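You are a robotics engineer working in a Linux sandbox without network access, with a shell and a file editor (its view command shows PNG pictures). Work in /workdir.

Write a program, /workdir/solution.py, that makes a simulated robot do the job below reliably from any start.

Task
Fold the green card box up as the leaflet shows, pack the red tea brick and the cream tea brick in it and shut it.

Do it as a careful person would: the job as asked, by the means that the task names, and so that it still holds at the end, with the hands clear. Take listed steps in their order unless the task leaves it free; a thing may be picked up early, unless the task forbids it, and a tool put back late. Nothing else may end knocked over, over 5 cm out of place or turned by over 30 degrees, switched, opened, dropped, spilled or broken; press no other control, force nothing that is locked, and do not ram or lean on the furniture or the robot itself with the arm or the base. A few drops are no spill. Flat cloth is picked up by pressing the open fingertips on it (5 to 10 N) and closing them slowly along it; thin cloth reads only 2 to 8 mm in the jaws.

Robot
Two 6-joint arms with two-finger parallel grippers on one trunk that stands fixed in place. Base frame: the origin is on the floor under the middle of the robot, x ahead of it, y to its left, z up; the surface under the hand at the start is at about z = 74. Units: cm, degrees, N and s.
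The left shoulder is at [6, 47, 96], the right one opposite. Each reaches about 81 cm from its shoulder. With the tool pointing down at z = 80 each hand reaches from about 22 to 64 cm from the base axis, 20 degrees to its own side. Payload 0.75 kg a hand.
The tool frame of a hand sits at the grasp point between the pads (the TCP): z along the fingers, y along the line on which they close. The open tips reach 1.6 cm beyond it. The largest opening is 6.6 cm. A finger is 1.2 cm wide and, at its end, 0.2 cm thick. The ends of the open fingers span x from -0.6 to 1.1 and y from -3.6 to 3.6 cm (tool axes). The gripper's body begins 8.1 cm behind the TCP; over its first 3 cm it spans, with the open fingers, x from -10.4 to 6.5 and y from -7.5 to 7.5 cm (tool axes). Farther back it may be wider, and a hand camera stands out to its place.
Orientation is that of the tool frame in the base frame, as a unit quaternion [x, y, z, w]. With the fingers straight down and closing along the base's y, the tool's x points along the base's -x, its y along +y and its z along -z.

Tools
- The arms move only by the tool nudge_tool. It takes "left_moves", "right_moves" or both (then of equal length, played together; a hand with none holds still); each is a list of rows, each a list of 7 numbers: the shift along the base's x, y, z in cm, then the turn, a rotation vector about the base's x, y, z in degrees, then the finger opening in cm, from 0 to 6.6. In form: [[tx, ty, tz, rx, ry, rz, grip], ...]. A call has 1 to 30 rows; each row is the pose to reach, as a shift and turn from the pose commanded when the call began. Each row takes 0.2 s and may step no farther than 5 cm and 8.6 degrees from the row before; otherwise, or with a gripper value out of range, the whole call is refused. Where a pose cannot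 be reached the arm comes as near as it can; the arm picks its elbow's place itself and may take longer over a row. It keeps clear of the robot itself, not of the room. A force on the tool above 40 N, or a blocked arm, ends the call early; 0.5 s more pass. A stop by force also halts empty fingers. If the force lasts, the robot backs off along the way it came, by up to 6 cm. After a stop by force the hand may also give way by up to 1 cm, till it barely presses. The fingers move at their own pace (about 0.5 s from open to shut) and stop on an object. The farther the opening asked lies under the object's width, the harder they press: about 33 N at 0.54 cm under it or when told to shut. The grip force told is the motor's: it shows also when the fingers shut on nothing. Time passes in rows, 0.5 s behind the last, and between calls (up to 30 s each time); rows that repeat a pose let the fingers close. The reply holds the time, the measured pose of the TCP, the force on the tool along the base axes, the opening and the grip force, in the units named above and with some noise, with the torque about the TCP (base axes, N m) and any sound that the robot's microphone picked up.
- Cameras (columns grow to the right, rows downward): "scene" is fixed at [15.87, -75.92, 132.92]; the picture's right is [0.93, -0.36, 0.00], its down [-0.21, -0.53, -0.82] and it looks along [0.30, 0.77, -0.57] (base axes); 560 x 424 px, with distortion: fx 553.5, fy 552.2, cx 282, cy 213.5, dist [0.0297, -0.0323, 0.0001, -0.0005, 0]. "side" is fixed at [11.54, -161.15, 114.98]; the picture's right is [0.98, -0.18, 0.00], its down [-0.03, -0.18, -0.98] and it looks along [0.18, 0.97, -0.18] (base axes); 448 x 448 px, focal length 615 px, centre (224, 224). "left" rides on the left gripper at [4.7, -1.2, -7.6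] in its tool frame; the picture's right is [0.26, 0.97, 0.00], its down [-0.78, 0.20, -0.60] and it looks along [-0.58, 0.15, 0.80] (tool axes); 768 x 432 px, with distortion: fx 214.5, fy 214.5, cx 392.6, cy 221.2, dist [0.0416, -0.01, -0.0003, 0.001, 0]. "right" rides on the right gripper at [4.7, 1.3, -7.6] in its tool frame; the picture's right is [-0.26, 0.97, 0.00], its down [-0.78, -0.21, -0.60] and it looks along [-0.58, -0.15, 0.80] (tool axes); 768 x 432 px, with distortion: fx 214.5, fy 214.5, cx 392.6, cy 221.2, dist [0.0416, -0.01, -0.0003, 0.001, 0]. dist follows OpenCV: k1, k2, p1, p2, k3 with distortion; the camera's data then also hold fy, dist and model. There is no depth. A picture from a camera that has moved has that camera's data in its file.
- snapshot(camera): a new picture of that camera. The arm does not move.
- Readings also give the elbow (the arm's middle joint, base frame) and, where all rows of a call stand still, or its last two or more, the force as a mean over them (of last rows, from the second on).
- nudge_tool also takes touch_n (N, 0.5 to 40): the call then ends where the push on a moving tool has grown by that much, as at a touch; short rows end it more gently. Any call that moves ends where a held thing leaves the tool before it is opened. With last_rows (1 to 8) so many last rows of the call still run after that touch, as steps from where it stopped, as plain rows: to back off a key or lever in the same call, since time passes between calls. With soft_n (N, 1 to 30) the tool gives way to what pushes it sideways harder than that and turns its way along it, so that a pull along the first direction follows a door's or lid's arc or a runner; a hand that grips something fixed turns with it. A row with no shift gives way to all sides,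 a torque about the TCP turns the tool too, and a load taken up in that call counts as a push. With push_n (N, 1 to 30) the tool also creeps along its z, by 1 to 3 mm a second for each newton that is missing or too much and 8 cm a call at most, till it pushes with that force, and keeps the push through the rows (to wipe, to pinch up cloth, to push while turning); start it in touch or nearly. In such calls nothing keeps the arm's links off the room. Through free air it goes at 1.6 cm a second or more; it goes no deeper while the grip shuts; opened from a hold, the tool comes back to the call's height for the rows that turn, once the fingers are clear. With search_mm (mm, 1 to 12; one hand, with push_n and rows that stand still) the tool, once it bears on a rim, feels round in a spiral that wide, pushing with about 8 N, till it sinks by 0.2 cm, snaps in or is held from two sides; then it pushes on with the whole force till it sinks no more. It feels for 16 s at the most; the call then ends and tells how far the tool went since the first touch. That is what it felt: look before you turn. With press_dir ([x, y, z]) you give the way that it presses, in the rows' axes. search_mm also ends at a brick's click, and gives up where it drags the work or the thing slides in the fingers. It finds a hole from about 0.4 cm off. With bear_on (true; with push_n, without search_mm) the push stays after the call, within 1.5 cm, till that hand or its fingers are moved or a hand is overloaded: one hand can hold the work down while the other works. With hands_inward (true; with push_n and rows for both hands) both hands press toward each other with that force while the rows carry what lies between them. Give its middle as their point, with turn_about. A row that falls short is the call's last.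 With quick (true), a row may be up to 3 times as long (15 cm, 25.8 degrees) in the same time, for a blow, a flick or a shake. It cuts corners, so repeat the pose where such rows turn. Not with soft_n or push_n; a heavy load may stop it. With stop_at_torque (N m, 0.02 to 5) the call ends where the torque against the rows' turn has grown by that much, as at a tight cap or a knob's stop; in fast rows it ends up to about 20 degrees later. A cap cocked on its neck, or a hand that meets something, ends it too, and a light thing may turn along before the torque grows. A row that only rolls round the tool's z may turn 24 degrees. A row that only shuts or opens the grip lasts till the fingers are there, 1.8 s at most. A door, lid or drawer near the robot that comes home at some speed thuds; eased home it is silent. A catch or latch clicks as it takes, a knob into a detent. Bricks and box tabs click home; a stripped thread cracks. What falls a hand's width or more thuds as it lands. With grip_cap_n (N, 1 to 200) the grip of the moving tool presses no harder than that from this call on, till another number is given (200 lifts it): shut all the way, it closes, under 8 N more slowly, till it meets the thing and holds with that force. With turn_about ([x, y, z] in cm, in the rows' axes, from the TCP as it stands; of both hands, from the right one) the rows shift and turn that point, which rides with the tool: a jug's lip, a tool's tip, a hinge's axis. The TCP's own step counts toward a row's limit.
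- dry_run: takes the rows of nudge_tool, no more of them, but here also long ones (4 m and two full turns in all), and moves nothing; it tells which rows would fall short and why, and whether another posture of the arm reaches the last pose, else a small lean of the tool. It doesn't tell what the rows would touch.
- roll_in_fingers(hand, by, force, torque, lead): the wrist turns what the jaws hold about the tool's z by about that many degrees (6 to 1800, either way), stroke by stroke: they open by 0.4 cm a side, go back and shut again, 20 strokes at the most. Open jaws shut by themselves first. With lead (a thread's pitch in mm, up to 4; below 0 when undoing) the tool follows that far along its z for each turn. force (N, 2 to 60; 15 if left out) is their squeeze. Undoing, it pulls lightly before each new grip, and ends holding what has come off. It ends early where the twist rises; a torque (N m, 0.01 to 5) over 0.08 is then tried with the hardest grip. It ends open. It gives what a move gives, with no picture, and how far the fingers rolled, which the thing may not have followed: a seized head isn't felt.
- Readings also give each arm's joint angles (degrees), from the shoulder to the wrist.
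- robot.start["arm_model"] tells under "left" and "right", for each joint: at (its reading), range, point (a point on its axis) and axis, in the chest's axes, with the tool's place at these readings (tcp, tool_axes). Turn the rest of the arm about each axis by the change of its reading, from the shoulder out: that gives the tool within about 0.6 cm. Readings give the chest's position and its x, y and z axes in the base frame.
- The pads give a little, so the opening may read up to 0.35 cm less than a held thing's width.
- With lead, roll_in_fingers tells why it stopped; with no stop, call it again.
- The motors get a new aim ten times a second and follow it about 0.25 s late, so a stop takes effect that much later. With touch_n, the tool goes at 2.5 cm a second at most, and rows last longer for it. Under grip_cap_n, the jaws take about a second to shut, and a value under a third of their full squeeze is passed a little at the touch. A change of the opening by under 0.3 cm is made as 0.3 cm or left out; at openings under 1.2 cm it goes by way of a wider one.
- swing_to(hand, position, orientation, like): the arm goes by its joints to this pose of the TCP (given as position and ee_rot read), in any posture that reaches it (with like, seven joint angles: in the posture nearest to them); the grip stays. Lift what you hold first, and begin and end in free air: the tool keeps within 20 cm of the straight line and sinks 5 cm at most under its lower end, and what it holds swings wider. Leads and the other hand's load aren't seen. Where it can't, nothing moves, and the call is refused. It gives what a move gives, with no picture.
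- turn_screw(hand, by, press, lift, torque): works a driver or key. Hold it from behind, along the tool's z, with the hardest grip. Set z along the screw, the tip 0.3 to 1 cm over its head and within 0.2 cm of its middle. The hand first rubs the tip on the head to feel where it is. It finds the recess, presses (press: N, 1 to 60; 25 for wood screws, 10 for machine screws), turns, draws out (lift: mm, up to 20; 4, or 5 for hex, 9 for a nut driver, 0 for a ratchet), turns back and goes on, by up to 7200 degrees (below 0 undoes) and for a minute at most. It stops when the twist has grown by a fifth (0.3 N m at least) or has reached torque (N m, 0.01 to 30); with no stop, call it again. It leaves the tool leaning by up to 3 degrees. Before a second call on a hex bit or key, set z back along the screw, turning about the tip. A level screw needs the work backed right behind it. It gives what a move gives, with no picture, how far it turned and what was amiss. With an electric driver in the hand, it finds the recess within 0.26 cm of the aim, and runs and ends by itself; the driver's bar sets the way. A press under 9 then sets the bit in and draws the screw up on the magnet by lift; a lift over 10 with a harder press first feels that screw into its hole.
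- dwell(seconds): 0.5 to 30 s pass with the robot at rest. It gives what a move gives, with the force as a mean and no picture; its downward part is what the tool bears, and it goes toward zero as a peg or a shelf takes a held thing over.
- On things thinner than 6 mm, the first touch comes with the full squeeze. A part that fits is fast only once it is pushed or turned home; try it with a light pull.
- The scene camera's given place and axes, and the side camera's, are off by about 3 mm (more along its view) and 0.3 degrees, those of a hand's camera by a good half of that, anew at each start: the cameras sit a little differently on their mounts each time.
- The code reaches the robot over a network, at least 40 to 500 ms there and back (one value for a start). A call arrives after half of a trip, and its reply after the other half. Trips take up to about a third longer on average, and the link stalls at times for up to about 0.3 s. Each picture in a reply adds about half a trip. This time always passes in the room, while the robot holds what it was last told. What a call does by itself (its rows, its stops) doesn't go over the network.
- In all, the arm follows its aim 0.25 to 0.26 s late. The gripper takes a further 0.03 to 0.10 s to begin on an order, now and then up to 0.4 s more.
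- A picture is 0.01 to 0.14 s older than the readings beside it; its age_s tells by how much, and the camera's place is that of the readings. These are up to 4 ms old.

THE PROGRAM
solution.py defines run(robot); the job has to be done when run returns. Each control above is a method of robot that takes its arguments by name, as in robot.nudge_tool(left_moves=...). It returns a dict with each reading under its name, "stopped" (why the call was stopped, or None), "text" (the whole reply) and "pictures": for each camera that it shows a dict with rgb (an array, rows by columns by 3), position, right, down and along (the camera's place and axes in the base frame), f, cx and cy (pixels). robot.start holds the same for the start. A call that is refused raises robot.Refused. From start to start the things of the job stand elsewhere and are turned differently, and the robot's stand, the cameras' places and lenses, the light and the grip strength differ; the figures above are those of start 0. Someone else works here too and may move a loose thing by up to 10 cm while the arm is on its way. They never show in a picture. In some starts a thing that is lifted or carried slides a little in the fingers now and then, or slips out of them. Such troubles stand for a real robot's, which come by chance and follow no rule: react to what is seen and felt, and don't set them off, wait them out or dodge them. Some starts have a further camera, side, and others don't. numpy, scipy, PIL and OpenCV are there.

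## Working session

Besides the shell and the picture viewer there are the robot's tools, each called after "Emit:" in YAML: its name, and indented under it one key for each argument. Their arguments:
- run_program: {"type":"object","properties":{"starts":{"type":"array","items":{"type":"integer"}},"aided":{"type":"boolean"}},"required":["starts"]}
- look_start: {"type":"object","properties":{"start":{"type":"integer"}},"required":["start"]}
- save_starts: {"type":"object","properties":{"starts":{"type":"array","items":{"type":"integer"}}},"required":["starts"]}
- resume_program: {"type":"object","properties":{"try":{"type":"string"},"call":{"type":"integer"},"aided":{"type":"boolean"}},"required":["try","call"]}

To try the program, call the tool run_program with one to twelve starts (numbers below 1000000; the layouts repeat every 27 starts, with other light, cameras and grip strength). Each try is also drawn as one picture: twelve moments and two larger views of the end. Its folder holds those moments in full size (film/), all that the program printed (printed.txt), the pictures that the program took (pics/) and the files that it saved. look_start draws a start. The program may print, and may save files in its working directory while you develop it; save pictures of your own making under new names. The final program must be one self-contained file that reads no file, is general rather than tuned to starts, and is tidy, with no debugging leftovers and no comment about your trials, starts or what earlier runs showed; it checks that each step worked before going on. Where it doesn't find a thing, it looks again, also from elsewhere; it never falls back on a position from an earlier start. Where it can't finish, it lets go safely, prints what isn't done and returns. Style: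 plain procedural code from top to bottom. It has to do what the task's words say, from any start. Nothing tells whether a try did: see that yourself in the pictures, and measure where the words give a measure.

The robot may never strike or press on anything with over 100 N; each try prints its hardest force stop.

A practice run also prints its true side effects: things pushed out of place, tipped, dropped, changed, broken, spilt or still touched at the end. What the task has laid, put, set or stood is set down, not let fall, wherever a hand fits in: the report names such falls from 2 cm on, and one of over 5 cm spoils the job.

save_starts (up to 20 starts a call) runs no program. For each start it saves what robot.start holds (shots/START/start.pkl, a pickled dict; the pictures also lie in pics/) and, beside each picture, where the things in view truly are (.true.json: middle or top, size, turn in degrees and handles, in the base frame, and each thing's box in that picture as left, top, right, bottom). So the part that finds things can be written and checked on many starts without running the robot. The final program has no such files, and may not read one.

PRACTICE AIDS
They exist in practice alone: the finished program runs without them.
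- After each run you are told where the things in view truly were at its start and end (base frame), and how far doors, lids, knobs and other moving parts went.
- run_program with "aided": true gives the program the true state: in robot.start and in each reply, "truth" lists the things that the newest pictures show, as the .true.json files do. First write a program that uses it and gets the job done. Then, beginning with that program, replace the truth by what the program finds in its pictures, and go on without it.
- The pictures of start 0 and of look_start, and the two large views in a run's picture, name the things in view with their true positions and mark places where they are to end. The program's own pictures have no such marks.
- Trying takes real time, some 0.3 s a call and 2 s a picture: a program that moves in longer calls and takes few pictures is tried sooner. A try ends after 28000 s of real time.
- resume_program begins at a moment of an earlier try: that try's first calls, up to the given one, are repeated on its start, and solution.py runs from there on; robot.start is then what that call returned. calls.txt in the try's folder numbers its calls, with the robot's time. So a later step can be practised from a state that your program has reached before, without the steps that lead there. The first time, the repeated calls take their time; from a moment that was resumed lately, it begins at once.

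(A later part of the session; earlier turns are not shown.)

```bash
cd /workdir && cat src/75_bricks.py dev/h.py dev/ed.py
```

```text
# ---------------------------------------------------------------- the tea bricks

BEDS = {'red': -2.9, 'cream': 2.2}  # where the bricks' middles go along u


def spot_brick(hand, colour, middle):
    """Seeks a brick near some place with a hand's camera, from where that is."""
    view = take(hand)
    for half in (3, 13):
        score, *place = find_brick(view, colour, find_brick(view, colour, middle, half, 0.25)[1:3], 1, 0.1)
        report_brick(colour, score, place)  # dev
        if score > 0.45:
            BRICKS[colour] = np.array(place)
            return True
    return False


def seek_brick(colour, views=()):
    """Picks what looks like a brick in pictures of the whole table, and makes sure of it from close by."""
    BRICKS.pop(colour, None)
    for attempt in range(2):
        guesses = [find_brick(view, colour, (50, 0), 40, 0.25) for view in (views if views and not attempt else overview())]
        for _, x, y, _ in sorted(guesses, key=lambda guess: -guess[0]):
            place = np.array([x, y, TABLE])
            hand = min(HANDS, key=lambda hand: np.linalg.norm(place - ARM[hand]['shoulder']))
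            park(other(hand))
            for pose in itertools.islice(viewpoints(hand, place, 20), 1 + attempt):
                travel(hand, *pose)
                if spot_brick(hand, colour, place):
                    return
    raise GiveUp(f'the {colour} brick is not to be seen')


def on_brick(brick, style, grip, lift=0.0):
    """Tool pose with the fingers on the long sides of a brick (x, y, angle) that is some way above the table."""
    flip, tilt, lean = style
    M = across(heading(brick[2] - 90), lean, (flip, tilt))
    height = 0.4 + corner((flip, tilt)) + abs(np.sin(lean * RAD)) * max(grip, BRICK[1]) / 2
    return np.array([*brick[:2], TABLE + height + lift]) - M @ TIP, M, grip


def brick_outline(brick):
    return np.array(block(np.linspace(-4.5, 4.5, 5), (-2.2, 0, 2.2), [0])) @ turn(EZ * brick[2]).T + [*brick[:2], TABLE]


def carry_way(brick, goal, style, lift, grip=0.0):
    """Tool poses from where a brick lies to over its goal: low at first, and at a lift for the last 17 cm."""
    far = np.linalg.norm((goal - brick)[:2])
    return [on_brick(brick, style, grip)] + [
        on_brick(brick + (goal - brick) * f, (*style[:2], style[2] * (1 - f)), grip,
                 np.interp(far * (1 - f), (17, 22), (lift, min(lift, 2.2)))) for f in np.linspace(0, 1, 9)]


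def plan_carry(hand, brick, goal, lift):
    """The room there is for carrying a brick to a goal, the brick's pose as it is to be taken, and the style."""
    best = (-np.inf, None, None)
    for tilt, lean in sorted(itertools.product((0, 10, -10, 18, -18, 25, -25, 32, -32, 38, -38), (0, 8, -8, 14, -14)),
                             key=lambda way: abs(way[0]) + 2.5 * abs(way[1])):
        cost = 0.0007 * tilt ** 2 + 0.03 * abs(lean)
        for flip, half_turn in itertools.product((1, -1), (0, 180)):
            start, style = np.array([*brick[:2], goal[2] + wrap(brick[2] + half_turn - goal[2])]), (flip, tilt, lean)
            most = min(1.5, *(margin(hand, [pose]) / 2 for pose in (on_brick(start, style, 6.6), on_brick(goal, (flip, tilt, 0), 0))))
            if most - cost > best[0]:
                way = carry_way(start, goal, style, lift, 5)[::3] + [on_brick(goal, (flip, tilt, 0), 5)]
                best = max(best, (min(most, room(hand, way)) - cost, start, style), key=lambda plan: plan[0])
    return best


def best_carry(brick, goal, lift):
    return max([(*plan_carry(hand, brick, goal, lift), hand) for hand in HANDS], key=lambda plan: plan[0])


def carry(colour, goal, lift, under):
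    """Takes a brick by its long sides and sets it down at a goal, on something of some thickness."""
    _, brick, style, hand = best_carry(BRICKS[colour], goal, lift)
    print(f'carry {colour} {brick} -> {goal} {hand} {style} {_:.1f}')  # dev
    park(other(hand))
    travel(hand, *on_brick(brick, style, 6.6, 6))
    if not spot_brick(hand, colour, brick):
        seek_brick(colour)
    change = BRICKS[colour] - brick
    change[2] = wrap(2 * change[2]) / 2
    if apart(change, 0) > 2.5:
        raise Jam('the brick has been moved')
    brick = brick + change
    if not is_at(hand, on_brick(brick, style, 6.6, 6)):
        travel(hand, *on_brick(brick, style, 6.6, 6))
    go(hand, *on_brick(brick, style, 6.6, 2.5))
    settle(hand, 0.25)
    go(hand, *on_brick(brick, style, 6.6))
    go(hand, grip=0, grip_cap_n=16)
    print(f'grasp {opening(hand)}')  # dev
    if not 3.8 < opening(hand) < 4.9:
        raise Jam('the brick is not in the jaws')
    follow(hand, carry_way(brick, goal, style, lift)[1:], carrying=True)
    settle(hand, 0.15)
    style, wide = (*style[:2], 0), BRICK[1] + 0.6
    if opening(hand) < 3.8:
        raise Jam('the brick has slipped out')
    go(hand, *on_brick(goal, style, 0, under), push=-EZ * 2, pace=0.8, carrying=True)
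    go(hand, grip=wide, grip_cap_n=200, push=(0, 0, 0))
    BRICKS[colour] = goal
    go(hand, *on_brick(goal, style, wide, 7), pace=1.0)
    go(hand, grip=6.6)
    if not spot_brick(hand, colour, goal):
        seek_brick(colour)


def can_lie(brick, colour, card):
    """Whether a brick can lie at a place: well on the table, and clear of some card and of all other things."""
    points = brick_outline(brick)
    return (on_table(points).min() > 1 and gap_to_things(points, colour) > 2 and gap_to_brick(brick, card) > 2
            and np.linalg.norm(NOW['floor'] - brick[:2], axis=1).min() > 5)


def draw_near(colour, takers):
    """Draws a brick along the table to where one of some hands can take it, if there is such a place."""
    brick, card = BRICKS[colour], outline_points(X)[::4]
    spot = np.array([*brick[:2], TABLE + BRICK[2]])

    def gap(step):
        return min(gap_to_brick(brick + step, card), gap_to_things(brick_outline(brick + step), colour))

    for step in sorted(np.array(block(range(-12, 13, 2), range(-20, 21, 2), [0])), key=np.linalg.norm)[2:]:
        if (can_lie(brick + step, colour, card) and min(gap(step * f) for f in (0.25, 0.5, 0.75)) > min(gap(0) - 0.1, 1)
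                and any(plan_carry(hand, brick + step, brick + step, 1.5)[0] > 0.8 for hand in takers)):
            spare, way, hand = best_pressing(spot, spot + step * 1.1)
            if spare > 0:
                print(f'drag {colour} {step} {hand}')  # dev
                drag(hand, way)
                BRICKS[colour] = brick + step
                find_again(colour)
                return True
    return False


def find_again(colour):
    """Looks at the place where a brick should be, and all over the table if it is not there."""
    place = np.array([*BRICKS[colour][:2], TABLE])
    hand = min(HANDS, key=lambda hand: np.linalg.norm(place - ARM[hand]['shoulder']))
    park(other(hand))
    for pose in itertools.islice(viewpoints(hand, place, 20), 2):
        travel(hand, *pose)
        if spot_brick(hand, colour, place):
            return
    seek_brick(colour)


def working_ground():
    """Points of the card, with its sides up, on its way to the usual pose, and of a finger in front of it there."""
    states = [np.r_[pose, state_with({'side+': 85, 'side-': 85})[3:]] for pose in np.linspace(X[:3], USUAL, 7)[1:]]
    return np.vstack([outline_points(state)[::6] for state in states] + [with_box_at(USUAL, at, 18, 0, 0)])


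def move_aside(colour):
    """Sets a brick down out of the way of the folding, or draws it to where the right hand can do that."""
    brick, card = BRICKS[colour], np.vstack([working_ground(), outline_points(X)[::6]])
    takers = [hand for hand in HANDS if plan_carry(hand, brick, brick, 1.5)[0] > 0.1]
    for x, y, _ in sorted(block(range(28, 64, 2), range(-38, 40, 2), [0]), key=lambda place: np.hypot(*(place - brick)[:2])):
        for hand in takers:
            goal = np.array([x, y, own_way(hand, np.array([x, y, 0]))])
            if (np.hypot(*(goal - ARM[hand]['shoulder'])[:2]) < 63 and gap_to_brick(goal, card) > 3
                    and can_lie(goal, colour, card) and plan_carry(hand, brick, goal, 2.4)[0] > 0.1):
                return carry(colour, goal, 2.4, 0)
    if 'right' in takers or not draw_near(colour, ['right']):
        NOW['left lying'].add(colour)


def clear_ground():
    NOW['left lying'] = set()
    for colour in sorted(BRICKS, key=lambda colour: BRICKS[colour][1]):
        till(lambda: colour in NOW['left lying'] or gap_to_brick(BRICKS[colour], working_ground()) > 1.5,
             lambda: move_aside(colour), 5, f'the {colour} brick is in the way', lambda: find_again(colour))


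def bed(colour):
    return np.array([*at(BEDS[colour], 0, 0)[:2], X[2] + 90])


def is_packed(colour):
    u, v, _ = ((brick_outline(BRICKS[colour]) - at(0, 0, 0)) @ turn(EZ * X[2])).T
    return abs(u.mean() - BEDS[colour]) < 1.2 and u.max() < 5.3 and np.abs(v).max() < 6.8


def put_in(colour):
    if best_carry(BRICKS[colour], BRICKS[colour], 1.5)[0] < 0.3 and draw_near(colour, HANDS):
        return
    arrange(lambda: best_carry(BRICKS[colour], bed(colour), 4.95)[0], (44, 5, -58))
    hand = best_carry(BRICKS[colour], bed(colour), 4.95)[3]
    park(other(hand))
    look(hand, False)
    carry(colour, bed(colour), 4.95, CARD)


def pack_brick(colour):
    find_again(colour)
    till(lambda: is_packed(colour), lambda: put_in(colour), 7, f'the {colour} brick is not in the box',
         lambda: find_again(colour))
    del BRICKS[colour]
"""dev harness: loads src/*.py into one namespace"""
import sys,glob,pickle,time; sys.path.insert(0,'/workdir/dev')
for _f in sorted(glob.glob('/workdir/src/*.py')): exec(compile(open(_f).read(),_f,'exec'))
from rec import Rec,read,unpack,pack
import lib
np.set_printoptions(precision=2,suppress=True,linewidth=200)
TN={'front':'front wall','top':'wall top','inner':'inner wall','back':'back wall','lid':'lid','flap':'lid flap'}
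for m,w in (('+','right'),('-','left')): TN.update({'side'+m:w+' side','front ear'+m:w+' front ear','back ear'+m:w+' back ear','wing'+m:w+' lid wing'})
SHORT={n:n.replace('front ear','fe').replace('back ear','be').replace('side','s').replace('wing','w') for n in NAMES}
def true_state(truth,x=None):
    """box state from truth (nan where not listed)"""
    th=lib.tstate(truth); s=np.full(17,np.nan)
    for n,t in TN.items():
        if t in th: s[ANGLE[n]]=th[t]['now']
    P=[(PANELS[n][1],th[TN[n]]['pivot']) for n in ('front','back','side+','side-') if TN[n] in th]
    if '' in th: P.append(((0,0),th['']['centre']))
    if len(P)>=2:
        a=np.array([complex(*p[0]) for p in P]); b=np.array([complex(*p[1][:2]) for p in P])
        r=((b-b.mean())*(a-a.mean()).conj()).sum(); r/=abs(r); c=b.mean()-r*a.mean(); s[:3]=c.real,c.imag,np.degrees(np.angle(r))
    return s,(th['']['tilt'],th['']['centre'][2]) if '' in th else None
def fmt(s): return f"({s[0]:.2f},{s[1]:.2f},{s[2]:.1f}) "+' '.join(f"{SHORT[n]}={s[ANGLE[n]]:.0f}" for n in NAMES[1:] if abs(s[ANGLE[n]])>=1.5)
def peek(tag='',cams=('scene',),use=False):
    s=np.full(17,np.nan); t=None
    for c in cams:
        r=NOW['robot'].snapshot(camera=c); s1,t1=true_state(r['truth']); s=np.where(np.isnan(s),s1,s); t=t or t1
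    print(f"#{NOW['robot'].n} {tag} TRUE",fmt(s),'' if t is None or (t[0]==0 and t[1]<74.25) else f'tilt {t}')
    if use: X[:17]=np.where(np.isnan(s),X[:17],s)
    return s
def local(p): return turn(EZ*X[2]).T@(p-at(0,0,0))
def tell(h,tag=''):
    p,M=tool(h); a=aimed(h); B=turn(EZ*X[2]).T; r=NOW['reply']
    print(f"#{NOW['robot'].n} {tag} {h[0]} tcp {local(p)} miss {B@(p-a[0])} rot {(B@turn_of(M@a[1].T)).round(1)} F {(B@r[h+'_ft_force']).round(0)} g {r[h+'_grip_width']} {r[h+'_finger_force']}",r['stopped'] or '')
def draw(view,state,sc=1):
    im=cv2.resize(np.ascontiguousarray(view['rgb'][:,:,::-1]),None,fx=sc,fy=sc,interpolation=cv2.INTER_CUBIC); m=cv2.resize(view['hidden'],None,fx=sc,fy=sc)
    im[(m>0)&(cv2.erode(m,np.ones((3,3),'u1'))==0)]=(255,128,0)
    _,pix,nor,_=edges_in_view(view,state,np.ones(len(NAMES),bool))
    if len(pix):
        off,found=find_edges(view,pix,nor,np.full(len(pix),3.0))
        for p,ok in zip((pix+0.5)*sc-0.5,found&(abs(off)<1.2)): cv2.circle(im,(int(p[0]*16),int(p[1]*16)),16,(255,0,255) if ok else (0,0,255),-1,cv2.LINE_AA,4)
    return im
import copy
def snap_state(): return copy.deepcopy((X,COV.astype('f8'),ARM,{k:(pack(v) if k=='reply' else v) for k,v in NOW.items() if k not in ('robot','view','views','floor')},BRICKS))
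def set_state(st):
    X[:],COV[:]=st[:2]
    for h in HANDS: ARM[h].clear(); ARM[h].update({'unsure':np.eye(6)*0.2,**copy.deepcopy(st[2][h])})
    NOW.update(copy.deepcopy(st[3])); NOW.setdefault('floor',np.array([[-99.,0]])); BRICKS.clear(); BRICKS.update(copy.deepcopy(st[4]) if st[4:] else {})
def mark(name):
    n=NOW['robot'].n; print(f'== mark {name} call {n}')
    with open('marks.pkl','ab') as f: pickle.dump((name,n,snap_state()),f)
def restore(robot,run,name):
    _,n,st=[m for m in read(run,'marks.pkl') if (m[0]==name if isinstance(name,str) else m[1]<=name)][-1]
    n=n if isinstance(name,str) else name
    set_state(st); NOW['robot']=Rec(robot,n)
_send=send
def ang(name,cam='left'):
    r=NOW['robot'].snapshot(camera=cam); s=true_state(r['truth'])[0]; X[:17]=np.where(np.isnan(s),X[:17],s); return s[ANGLE[name]]
def note(hand,text,name=None):
    if name:
        r=NOW['robot'].snapshot(camera=hand); t=true_state(r['truth'])[0]; text+=" is "+"/".join(f"{t[ANGLE[n]]:.0f}" for n in (('front','top','inner') if name=='inner' else (name,)))
    print(f"#{NOW['robot'].n}",text)
def heard(): return [l for l in NOW['reply']['text'].split('\n') if any(w in l for w in ('sound','click','hear','thud','micro'))]
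def offline(run,name):
    _,n,st=[m for m in read(run,'marks.pkl') if (m[0]==name if isinstance(name,str) else m[1]<=name)][-1]; set_state(st)

# ---- new dev hooks
def send(*a,**k):
    try: _send(*a,**k)
    finally:
        with open('marks.pkl','ab') as f: pickle.dump((NOW['robot'].n,NOW['robot'].n,snap_state()),f)

def report(hand,found):
    tr=NOW['robot'].last.get('truth'); m,n=NOW['fit']; out=f"#{NOW['robot'].n} {hand[0]} {'ok' if found else 'MISS'} {m.sum():.0f}/{n.sum():.0f}"
    if NOW.get('unmet') and found: out+=' unmet '+','.join(SHORT[k] for k in NOW['unmet'])
    if unknown(): out+=' unk '+','.join(SHORT[k] for k in unknown())
    if tr:
        s,t=true_state(tr); d=X[:17]-s; d[2]=wrap(d[2])
        out+=f" d({d[0]:.1f},{d[1]:.1f},{d[2]:.1f}) "+' '.join(f"{SHORT[k]}={s[ANGLE[k]]:.0f}"+(f"[{X[ANGLE[k]]:.0f}]" if abs(d[ANGLE[k]])>2.5 else '') for k in NAMES[1:] if abs(s[ANGLE[k]])>=2 or abs(d[ANGLE[k]])>2.5)
        if t and (t[0]>0 or t[1]>74.25): out+=f' tilt {t}'
    else: out+=' '+fmt(X)
    print(out)
def report_brick(colour,score,place):
    tr=[t for t in NOW['robot'].last.get('truth',[]) if t['name']=='tea brick']; out=f"#{NOW['robot'].n} brick {colour} {score:.2f} {np.array(place).round(1)}"
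    if tr:
        t=min(tr,key=lambda t:np.hypot(t['centre'][0]-place[0],t['centre'][1]-place[1])); out+=f" d({place[0]-t['centre'][0]:.1f},{place[1]-t['centre'][1]:.1f},{(place[2]-t['yaw']+90)%180-90:.0f})"
    print(out)
def note(hand,text,name=None):
    if name and 'truth' in NOW['robot'].start:
        r=NOW['robot'].snapshot(camera=hand); t,tl=true_state(r['truth']); text+=" is "+"/".join(f"{t[ANGLE[n]]:.0f}" for n in {'inner':WALL,'lid':('back','lid','flap')}.get(name,(name,)))
        if tl and tl[0]>2: text+=f' tilt {tl[0]}'
    print(f"#{NOW['robot'].n}",text)
DEV={}
def dev_steps(steps):
    if 'resume' in DEV: restore(NOW['robot'].rb,*DEV['resume'])
    names=[n for n,_ in steps]; find=lambda w:[k for k,n in enumerate(names) if w in n][0]
    return steps[find(DEV.get('first','find')):find(DEV.get('last','shut'))+1]
def sub(f,a,b,n=1):
    f='/workdir/src/'+f; s=open(f).read(); assert a in s,(f,a); open(f,'w').write(s.replace(a,b) if n==0 else s.replace(a,b,n))
def cut(f,a,b,new):
    f='/workdir/src/'+f; s=open(f).read(); i=s.index(a); j=s.index(b,i+1) if b else len(s); open(f,'w').write(s[:i]+new+s[j:])
```

```bash
cd /workdir && cat dev/rec.py dev/show.py; cat solution.py; ls runs | tail -5; sed -n '/mark make the front/,$p' runs/072_start20/printed.txt
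```

```text
import pickle,glob,os,json,sys,io,cv2,numpy as np,time
def pack(r):
    r=dict(r)
    if r.get('pictures'): r['pictures']={k:dict(v,rgb=cv2.imencode('.png',v['rgb'],[cv2.IMWRITE_PNG_COMPRESSION,1])[1]) for k,v in r['pictures'].items()}
    return r
def unpack(r):
    r=dict(r)
    if r.get('pictures'): r['pictures']={k:dict(v,rgb=cv2.imdecode(v['rgb'],1)) for k,v in r['pictures'].items()}
    return r
def folder(n):
    n=str(n).split('_'); return sorted(glob.glob(f'/workdir/runs/{int(n[0]):03d}_start'+(n[1] if n[1:] else '*')))[0]
def read(n,name='calls.pkl'):
    out=[]
    with open(folder(n)+'/'+name,'rb') as f:
        while True:
            try: out.append(pickle.load(f))
            except EOFError: return out
class Rec:
    """records every reply; numbering goes on from n"""
    def __init__(s,robot,n=0):
        s.rb=robot; s.Refused=robot.Refused; s.n=n; s.f=open('calls.pkl','wb'); s.start=robot.start
        for k in range(n): s.keep(('old',{},{}))
        s.keep(('start',{},pack(s.start)))
    def keep(s,x): pickle.dump(x,s.f); s.f.flush()
    def __getattr__(s,name):
        def call(**kw):
            r=getattr(s.rb,name)(**kw); s.n+=1; s.last=r; s.keep((name,kw,pack(r))); return r
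        return call
import sys; sys.path.insert(0,'/workdir/dev')
from rec import *
# show.py RUN cams idx... [-s scale] [-c cols] [-r x0,y0,x1,y1] [-f firstcall]
a=sys.argv[1:]
def opt(k,d):
    if k in a:
        i=a.index(k); v=a[i+1]; del a[i:i+2]; return v
    return d
sc=float(opt('-s',1)); cols=int(opt('-c',2)); crop=opt('-r',None); out=opt('-o','/workdir/v.png'); first=int(opt('-f',0)); last=int(opt('-l',99999))
L=[(n,x) for n,x in enumerate(read(a[0])) if x[0]=='snapshot' and x[1]['camera'] in a[1].split(',') and first<=n<=last]
if a[2:]: L=[(n,x) for n,x in L if str(n) in a[2:]]
ims=[]
for n,x in L:
    cam=x[1]['camera']; im=unpack(x[2])['pictures'][cam]['rgb'][:,:,::-1]
    if cam in('left','right'): im=im[::-1,::-1]
    if crop: x0,y0,x1,y1=map(int,crop.split(',')); im=im[y0:y1,x0:x1]
    im=cv2.resize(im,None,fx=sc,fy=sc,interpolation=cv2.INTER_CUBIC if sc>1 else cv2.INTER_AREA)
    cv2.putText(im,f'#{n}',(4,16),0,0.55,(0,255,255),2); ims.append(im)
H=max(i.shape[0] for i in ims); Wd=max(i.shape[1] for i in ims)
ims=[cv2.copyMakeBorder(i,0,H-i.shape[0],0,Wd-i.shape[1],0) for i in ims]
while len(ims)%cols: ims.append(ims[0]*0)
cv2.imwrite(out,np.vstack([np.hstack(ims[i:i+cols]) for i in range(0,len(ims),cols)]))
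print([n for n,x in L])
import sys; sys.path.insert(0,'/workdir/dev')
import h
def run(robot):
    h.run(h.Rec(robot))
071_start26
071_start3
071_start6
072_start0
072_start20
== mark make the front wall call 241
slide [ 40.48  13.1  -48.31] -> [ 40.   5. -55.] left side- (-1, 0)
#245 l ok 211/234 d(0.6,0.2,0.2) s+=81 fe+=86 be+=87 s-=83 fe-=86[83] be-=88
#252 l ok 218/231 d(0.6,0.2,0.2) s+=81 fe+=86 be+=87 s-=83 fe-=86[83] be-=88
#257 r ok 123/136 d(0.6,0.3,0.1) s+=81 fe+=86[83] be+=87 fe-=86 be-=88
#265 lift is -0/-0/0
#267 r ok 104/137 d(0.6,0.3,-0.1) front=-0[7] s+=81 fe+=86[83] be+=87 fe-=86 be-=87
#276 lift is 0/1/1
#278 r ok 101/114 d(0.6,0.3,0.1) s+=81 fe+=86[83] be+=87 fe-=86 be-=87
#287 lift is 48/8/7 tilt 6
#289 r ok 95/110 d(0.6,0.3,-0.1) front=21 s+=81 fe+=86[83] be+=87 fe-=86 be-=87
#291 r ok 74/107 d(0.6,0.3,0.2) front=21 s+=81 fe+=86[83] be+=87 fe-=86 be-=87
#299 hem (40, 58, 11) g 0.2 is 35/69/6
#301 hem (6, 106, 10) g 0.2 is 7/111/6
#303 hem (8, 60, 5) g 0.2 is 8/63/2
#306 r ok 96/113 unk top d(0.6,0.4,-0.1) front=10 top=59[52] inner=1[6] s+=81 fe+=86[83] be+=87 fe-=86 be-=87
#308 r ok 179/218 d(0.6,0.2,-0.0) front=10 top=59[53] inner=1[6] s+=81 be+=87 s-=83 fe-=86 be-=87
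#316 r ok 118/143 d(0.6,0.2,0.0) front=10 top=59[52] inner=1[7] s+=81 fe+=86 be+=87 s-=83 fe-=86 be-=87
#322 raised is 88/56/1
#326 roll 95 tip [ 3.4  -0.38  3.7 ] is 88/96/8
#332 roll 130 tip [ 3.88 -0.47  1.95] is 89/98/36
#335 roll 172 tip [ 5.01 -0.26  1.41] is 88/96/62
#338 squeeze 16 g 2.03 clicks 0 is 88/95/63 tilt 3
#341 stroke g 2.61 clicks 0 is 91/79/85
#347 r ok 71/82 d(0.5,0.0,0.2) front=89 top=80[83] inner=99 s+=88 fe+=90 be+=87 s-=88 fe-=90 be-=87
== mark fold the wings and the flap call 347
#350 l ok 132/149 d(0.4,0.4,0.2) top=80[83] inner=99 s+=88 fe+=90 be+=87 s-=88 be-=87
#362 prise wing+ rest 0 a 1.2 lean -2.9 span 4.55 got (4.45, -0.21)->1.87 f 0.0 is 3
#366 l ok 138/155 d(0.4,0.4,0.1) top=80[83] inner=99 s+=88 fe+=90 be+=87 w+=3[-1] s-=88 be-=87
#378 prise wing+ rest -1 a 1.2 lean -3.4 span 4.51 got (4.45, -0.26)->2.92 f 6.0 is 49
#382 l ok 131/153 d(0.3,0.4,-0.3) top=80[83] inner=99 s+=88 fe+=90 be+=87 w+=24[29] s-=88 be-=87
#384 l ok 148/162 d(0.3,0.3,-0.0) top=80[83] inner=99 s+=88 fe+=90 be+=87 w+=24[28] s-=88 be-=87
#393 prise wing+ rest 28 a 2.4 lean -1.4 span 5.36 got (5.54, -0.12)->2.15 f 0.6 is 131
#397 l ok 131/145 d(0.3,0.4,-0.4) top=80[83] inner=99 s+=88 fe+=90 be+=87 w+=67 s-=88 be-=87
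#402 bend wing+ rest 69 g 2.07 f 0.1 tips [-18.51   3.68   0.28] [-18.54   5.66   0.89] want 163 is 159
#407 l ok 184/198 d(0.4,0.3,0.2) top=80[83] inner=99 s+=88 fe+=90 be+=87 w+=95 s-=88 be-=87
slide [ 39.94   5.17 -47.47] -> [ 44.   9. -70.] left side- (-1, 0)
#409 l ok 171/190 d(0.5,0.3,0.4) front=89 top=80[83] inner=99 s+=88 fe+=90 be+=87 s-=88 fe-=90 be-=87
#416 l ok 174/187 d(0.5,0.3,0.2) front=89 top=80[83] inner=99 s+=88 fe+=90 be+=87 s-=89 fe-=90 be-=87
#418 l ok 204/256 d(0.5,0.4,0.0) top=80[83] inner=99 s+=88 be+=87 w+=95 s-=89 fe-=90 be-=87
#431 prise wing- rest -0 a 1.2 lean -3.7 span 4.54 got (4.25, -0.27)->1.87 f 0.0 is 23
#435 l ok 228/249 d(0.4,0.4,0.2) top=80[83] inner=99 s+=88 be+=87 w+=95 s-=89 fe-=90 be-=87 w-=23[21]
#437 l ok 65/66 d(0.5,0.4,0.0) top=80[83] inner=99 s+=88 be+=87 w+=95 s-=89 fe-=90 be-=87 w-=23
#446 prise wing- rest 22 a 2.4 lean -1.4 span 5.51 got (5.15, -0.11)->2.54 f 0.3 is 120
#450 l ok 59/62 unk fe+,fe- d(0.5,0.5,0.1) top=80[83] inner=99 s+=88 be+=87 w+=95 s-=89 fe-=90 be-=87 w-=61
#452 l ok 183/215 unk fe+,fe- d(0.5,0.4,-0.1) front=89 top=80[83] inner=99 s+=88 fe+=90 be+=87 s-=89 fe-=90 be-=87 w-=61
#454 l ok 140/150 unk fe+,fe- d(0.5,0.4,-0.0) front=89 top=80[83] inner=99 s+=88 fe+=90 be+=87 w+=95 s-=89 fe-=90 be-=87
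#457 l ok 207/253 unk fe+,fe- d(0.5,0.4,0.0) front=89 top=80[83] inner=99 s+=88 fe+=90 be+=87 s-=89 fe-=90 be-=87 w-=61
#460 l ok 152/172 unk fe+,fe- d(0.5,0.4,0.0) front=89 top=80[83] inner=99 s+=88 fe+=90 be+=87 s-=89 fe-=90 be-=87 w-=61
#463 l ok 197/222 unk fe+,fe- d(0.5,0.4,0.0) front=89 top=80[83] inner=99 s+=88 fe+=90 be+=87 s-=89 fe-=90 be-=87 w-=61
#465 l ok 59/62 unk fe+,fe- d(0.5,0.4,0.0) top=80[83] inner=99 s+=88 be+=87 w+=95 s-=89 fe-=90 be-=87 w-=61
#467 l ok 100/114 unk fe+,fe- d(0.5,0.4,-0.0) front=89 top=80[83] inner=99 s+=88 fe+=90 be+=87 s-=89 fe-=90 be-=87 w-=61
#469 l ok 102/108 unk fe+,fe- d(0.5,0.4,0.0) front=89 top=80[82] inner=99 s+=88 fe+=90 be+=87 w+=95 s-=89 fe-=90 be-=87
#472 l ok 188/200 d(0.5,0.4,0.1) front=89 top=80[83] inner=99 s+=88 fe+=90[82] be+=87 s-=89 fe-=90[85] be-=87 w-=61
#478 bend wing- rest 61 g 2.22 f 0.1 tips [-18.65  -3.67   0.28] [-18.65  -5.78   0.95] want 163 is 154
#483 l ok 83/83 d(0.5,0.4,-0.0) top=80[83] inner=99 s+=88 be+=87 w+=95 s-=89 fe-=90[85] be-=87 w-=92
#485 l ok 59/66 d(0.4,0.4,0.2) front=89 top=80[83] inner=99 s+=88 be+=87 w+=95 s-=89 be-=87 w-=92
#499 prise flap rest -0 a 1.2 lean -3.8 span 4.39 got (4.25, -0.25)->3.39 f 4.9 is 54
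#503 l MISS 30/69 unk inner,flap d(0.0,1.2,0.3) front=89 top=80[83] inner=99 flap=26[30] s+=88 be+=87 w+=95 s-=89 be-=87 w-=92
#505 l ok 158/204 unk inner d(0.4,0.5,0.1) top=80[83] inner=99 flap=26 s+=88 be+=87 w+=95 s-=89 fe-=90[85] be-=87 w-=92
#507 l ok 172/212 unk inner d(0.5,0.5,0.1) top=80[83] inner=99 flap=26 s+=88 fe+=90[82] be+=87 w+=95 s-=89 be-=87 w-=92
#510 l ok 170/192 unk inner d(0.5,0.4,0.1) top=80[83] inner=99 flap=26 s+=88 be+=87 w+=95 s-=89 fe-=90[85] be-=87 w-=92
#513 l ok 202/227 unk inner d(0.5,0.4,0.2) front=89 top=80[83] inner=99 flap=26 s+=88 be+=87 w+=95 s-=89 be-=87 w-=92
#516 l ok 162/186 unk inner d(0.5,0.4,0.2) top=80[83] inner=99 flap=26 s+=88 be+=87 w+=95 s-=89 fe-=90[85] be-=87 w-=92
#518 l ok 67/74 unk inner d(0.5,0.4,0.2) front=89 top=80[83] inner=99 flap=26 s+=88 be+=87 w+=95 s-=89 be-=87 w-=92
#520 l ok 99/111 unk inner d(0.5,0.4,0.2) front=89 top=80[83] inner=99 s+=88 fe+=90[82] be+=87 s-=89 fe-=90[85] be-=87 w-=92
#522 l ok 113/118 unk inner d(0.5,0.4,0.2) front=89 top=80[82] inner=99 s+=88 fe+=90[82] be+=87 w+=95 s-=89 fe-=90[85] be-=87
#525 l ok 190/210 d(0.5,0.4,0.3) front=89 top=80[87] inner=99[103] s+=88 fe+=90[82] be+=87 s-=89 fe-=90[85] be-=87 w-=92
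#533 prise flap rest 27 a 2.4 lean -1.4 span 5.26 got (5.07, -0.12)->1.83 f 0.1 is 131
#537 l ok 55/64 d(0.4,0.4,0.3) front=89 top=80[87] inner=99[103] flap=68 s+=88 be+=87 w+=95 s-=89 be-=87 w-=92
== mark raise the back wall call 537
#540 r ok 166/188 d(0.6,0.4,0.2) front=89 top=80[87] inner=99[104] s+=88 fe+=90[82] be+=87 s-=89 fe-=90[85] be-=87 w-=92
#545 l ok 102/138 d(0.5,0.3,0.1) front=91 top=81[87] inner=100[104] flap=67 s+=89 fe+=90[82] w+=95 s-=89 fe-=90[85] be-=87 w-=92
#552 lift lid g 0.2 is nan/12/81
#557 l ok 133/164 d(0.4,0.4,0.0) front=91 top=81[87] inner=100[103] flap=64 s+=89 fe+=90[82] w+=95 s-=89 fe-=90[85] be-=87 w-=92
#561 l ok 219/291 d(0.5,0.4,0.3) front=89 top=81[87] inner=98[103] back=17 s+=89 fe+=90[82] be+=87 s-=89 fe-=90[85] be-=87 w-=92
#567 l ok 105/149 d(0.5,0.3,0.4) front=91 top=83[87] inner=98[103] flap=64 s+=89 fe+=90[82] w+=95 s-=89 fe-=90[85] be-=87 w-=92
#575 lift lid g 0.2 is nan/8/81
#580 l ok 138/168 d(0.4,0.4,0.1) front=91 top=83[87] inner=97[103] flap=62 s+=89 fe+=90[82] be+=87 w+=95 s-=89 fe-=90[85] be-=87
#582 l ok 149/186 d(0.5,0.3,0.1) front=91 top=83[86] inner=97[101] flap=62 s+=89 fe+=90[82] be+=87 w+=95 s-=89 fe-=90[85] be-=87
JAM 583 the back wall is not up stopped in row 7 (left hand): the force on the tool passed its limit at 47 N (the readings are from after the stop); the commanded pose is now the measured one
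#591 l ok 154/183 d(0.5,0.3,-0.0) front=89 top=83[86] inner=96[101] back=19 s+=89 fe+=90[82] be+=87 s-=89 fe-=90[85] be-=87 w-=92
#594 r ok 125/137 d(0.6,0.4,-0.0) front=89 top=83[86] inner=96[101] back=19 flap=62 s+=89 fe+=90[81] be+=87 s-=89 fe-=90[85] be-=87
#600 l ok 133/149 unk top d(0.6,0.3,0.1) front=91 top=85 inner=96[101] flap=62 s+=89 fe+=90[81] be+=87 w+=95 s-=89 fe-=90[85] be-=87
#602 l ok 156/182 unk top d(0.7,0.3,0.2) front=91 top=85 inner=96[101] back=18 s+=89 fe+=90[81] be+=87 s-=89 fe-=90[85] be-=87 w-=92
#604 l ok 81/144 d(0.7,0.4,0.3) front=91 top=85 inner=96[101] back=18 s+=89 fe+=90[81] be+=87 w+=95 s-=89 fe-=90[85] be-=87
JAM 608 the back wall is not up stopped in row 3 (left hand): the force on the tool passed its limit at 46 N (the readings are from after the stop); the commanded pose is now the measured one
#616 l ok 115/157 unmet inner unk top d(0.6,0.3,0.2) front=89 top=85 inner=94[101] back=18 s+=89 fe+=90[81] be+=87 s-=89 fe-=90[85] be-=87 w-=92
#618 l ok 87/122 unmet inner unk top,inner d(0.6,0.3,0.1) front=89 top=85 inner=94[101] back=18 s+=89 fe+=90[81] be+=87 w+=95 s-=89 fe-=90[85] be-=87
#621 l ok 211/229 d(0.7,0.3,0.2) front=89 top=85 inner=94[103] back=18 s+=89 fe+=90[81] be+=87 s-=89 fe-=90[86] be-=87 w-=92
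#624 r ok 164/177 d(0.6,0.4,-0.0) front=89 top=85 inner=94[103] back=18 flap=62 s+=89 fe+=90[81] be+=87 s-=89 fe-=90[85] be-=87 w-=92
#630 l ok 134/171 d(0.6,0.4,0.2) front=91 top=86 inner=94[104] flap=62 s+=89 fe+=90[81] be+=87 w+=95 s-=89 fe-=90[85] be-=87
JAM 631 the back wall is not up stopped in row 7 (left hand): the force on the tool passed its limit at 45 N (the readings are from after the stop); the commanded pose is now the measured one
#639 l ok 105/148 unk top,inner d(0.6,0.3,0.4) front=89 top=86 inner=93[103] back=18 s+=89 fe+=90[81] be+=87 s-=89 fe-=90[85] be-=87 w-=92
#641 l ok 81/120 unk top,inner d(0.6,0.3,0.3) front=89 top=86 inner=93[103] back=18 s+=89 fe+=90[81] be+=87 w+=95 s-=89 fe-=90[85] be-=87
#644 l ok 196/215 unk top d(0.6,0.4,0.4) front=89 top=86 inner=93[104] back=18 s+=89 fe+=90[80] be+=87 s-=89 fe-=90[85] be-=87 w-=92
#647 l ok 105/165 unk top d(0.6,0.4,0.4) front=89 top=86 inner=93[104] back=18 s+=89 fe+=90[81] be+=87 w+=95[98] s-=89 fe-=90[85] be-=87
#650 l ok 195/226 unk top d(0.6,0.4,0.4) front=89 top=86 inner=93[104] back=18 s+=89 fe+=90[81] be+=87 s-=89 fe-=90[85] be-=87 w-=92
Stopped: the back wall is not up. Not done: raise the back wall, pack the red brick, pack the cream brick, shut the lid.
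```

```bash
cd /workdir && sed -n '/mark make the front/,$p' runs/072_start0/printed.txt; ls runs/072_start0 runs/072_start0/film | head -40; tail -3 runs/072_start20/calls.txt
```

```text
== mark make the front wall call 305
slide [ 42.7   13.83 -48.44] -> [ 40.   5. -55.] left side- (-1, 0)
#309 l ok 211/232 d(-0.3,0.3,-0.3) s+=83 fe+=87 be+=87 s-=81 fe-=87 be-=87
#317 l ok 209/238 d(-0.3,0.2,-0.3) s+=83 fe+=87 be+=87 s-=80 fe-=87 be-=87
#322 r ok 108/130 d(-0.2,0.2,0.2) s+=83 fe+=87[84] be+=87 fe-=87 be-=87
#332 lift is -0/0/0
#334 r ok 111/131 d(-0.2,0.3,-0.1) s+=83 fe+=87[84] be+=87 fe-=87 be-=87
#344 lift is -0/1/1
#346 r ok 106/131 d(-0.2,0.2,-0.2) s+=83 fe+=87[84] be+=87 fe-=87 be-=87
#356 lift is -0/1/1
#358 r ok 105/138 d(-0.2,0.3,0.1) front=-0[6] s+=83 fe+=87[84] be+=87 fe-=87 be-=87
#367 lift is 28/8/7 tilt 16
#369 r ok 92/117 d(-0.2,0.2,0.2) front=10 s+=83 fe+=87[84] be+=87 fe-=87 be-=87
#377 r ok 84/110 d(-0.2,0.2,-0.0) front=10[12] s+=83 fe+=87 be+=87 fe-=87 be-=87
#383 lift is 10/1/1
#385 r ok 81/114 d(-0.2,0.2,-0.1) front=10[13] s+=83 fe+=87 be+=87 fe-=87 be-=87
#391 lift is 10/1/1
#393 r ok 86/113 d(-0.2,0.2,-0.1) front=10[13] s+=83 fe+=87 be+=87 fe-=87 be-=87
#399 lift is 10/1/1
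#401 r ok 83/112 d(-0.2,0.2,-0.1) front=10[13] s+=83 fe+=87 be+=87 fe-=87 be-=87
#407 lift is 10/1/1
#409 r ok 84/112 d(-0.2,0.2,-0.2) front=10[13] s+=83 fe+=87 be+=87 fe-=87 be-=87
#417 r ok 85/112 d(-0.2,0.2,-0.1) front=10[13] s+=83 fe+=87 be+=87 fe-=87 be-=87 tilt (1, 74.2)
#423 lift is 10/1/1
#425 r ok 86/118 d(-0.2,0.2,-0.1) front=10[13] s+=83 fe+=87 be+=87 fe-=87 be-=87 tilt (1, 74.2)
#431 lift is 10/1/1
#433 r ok 89/120 d(-0.2,0.3,-0.0) front=10[13] s+=83 fe+=87 be+=87 fe-=87 be-=87 tilt (1, 74.2)
#439 lift is 10/1/1
#441 r ok 79/111 d(-0.2,0.2,-0.1) front=10[13] s+=83 fe+=87 be+=87 fe-=87 be-=87 tilt (1, 74.2)
#444 lift is 10/1/1
#446 r ok 83/117 d(-0.2,0.2,-0.1) front=10[13] s+=83 fe+=87 be+=87 fe-=87 be-=87 tilt (1, 74.2)
Stopped: the top of the front wall is not creased. Not done: make the front wall, fold the wings and the flap, raise the back wall, pack the red brick, pack the cream brick, shut the lid.
runs/072_start0:
calls.pkl
calls.txt
film
film.png
marks.pkl
pics
printed.txt
solution.py

runs/072_start0/film:
00_0s.png
01_46s.png
02_71s.png
03_109s.png
04_140s.png
05_200s.png
06_256s.png
07_363s.png
08_457s.png
09_641s.png
10_750s.png
11_876s.png
649 1405.7 s nudge_tool
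650 1406.0 s snapshot
651 1411.5 s nudge_tool
```

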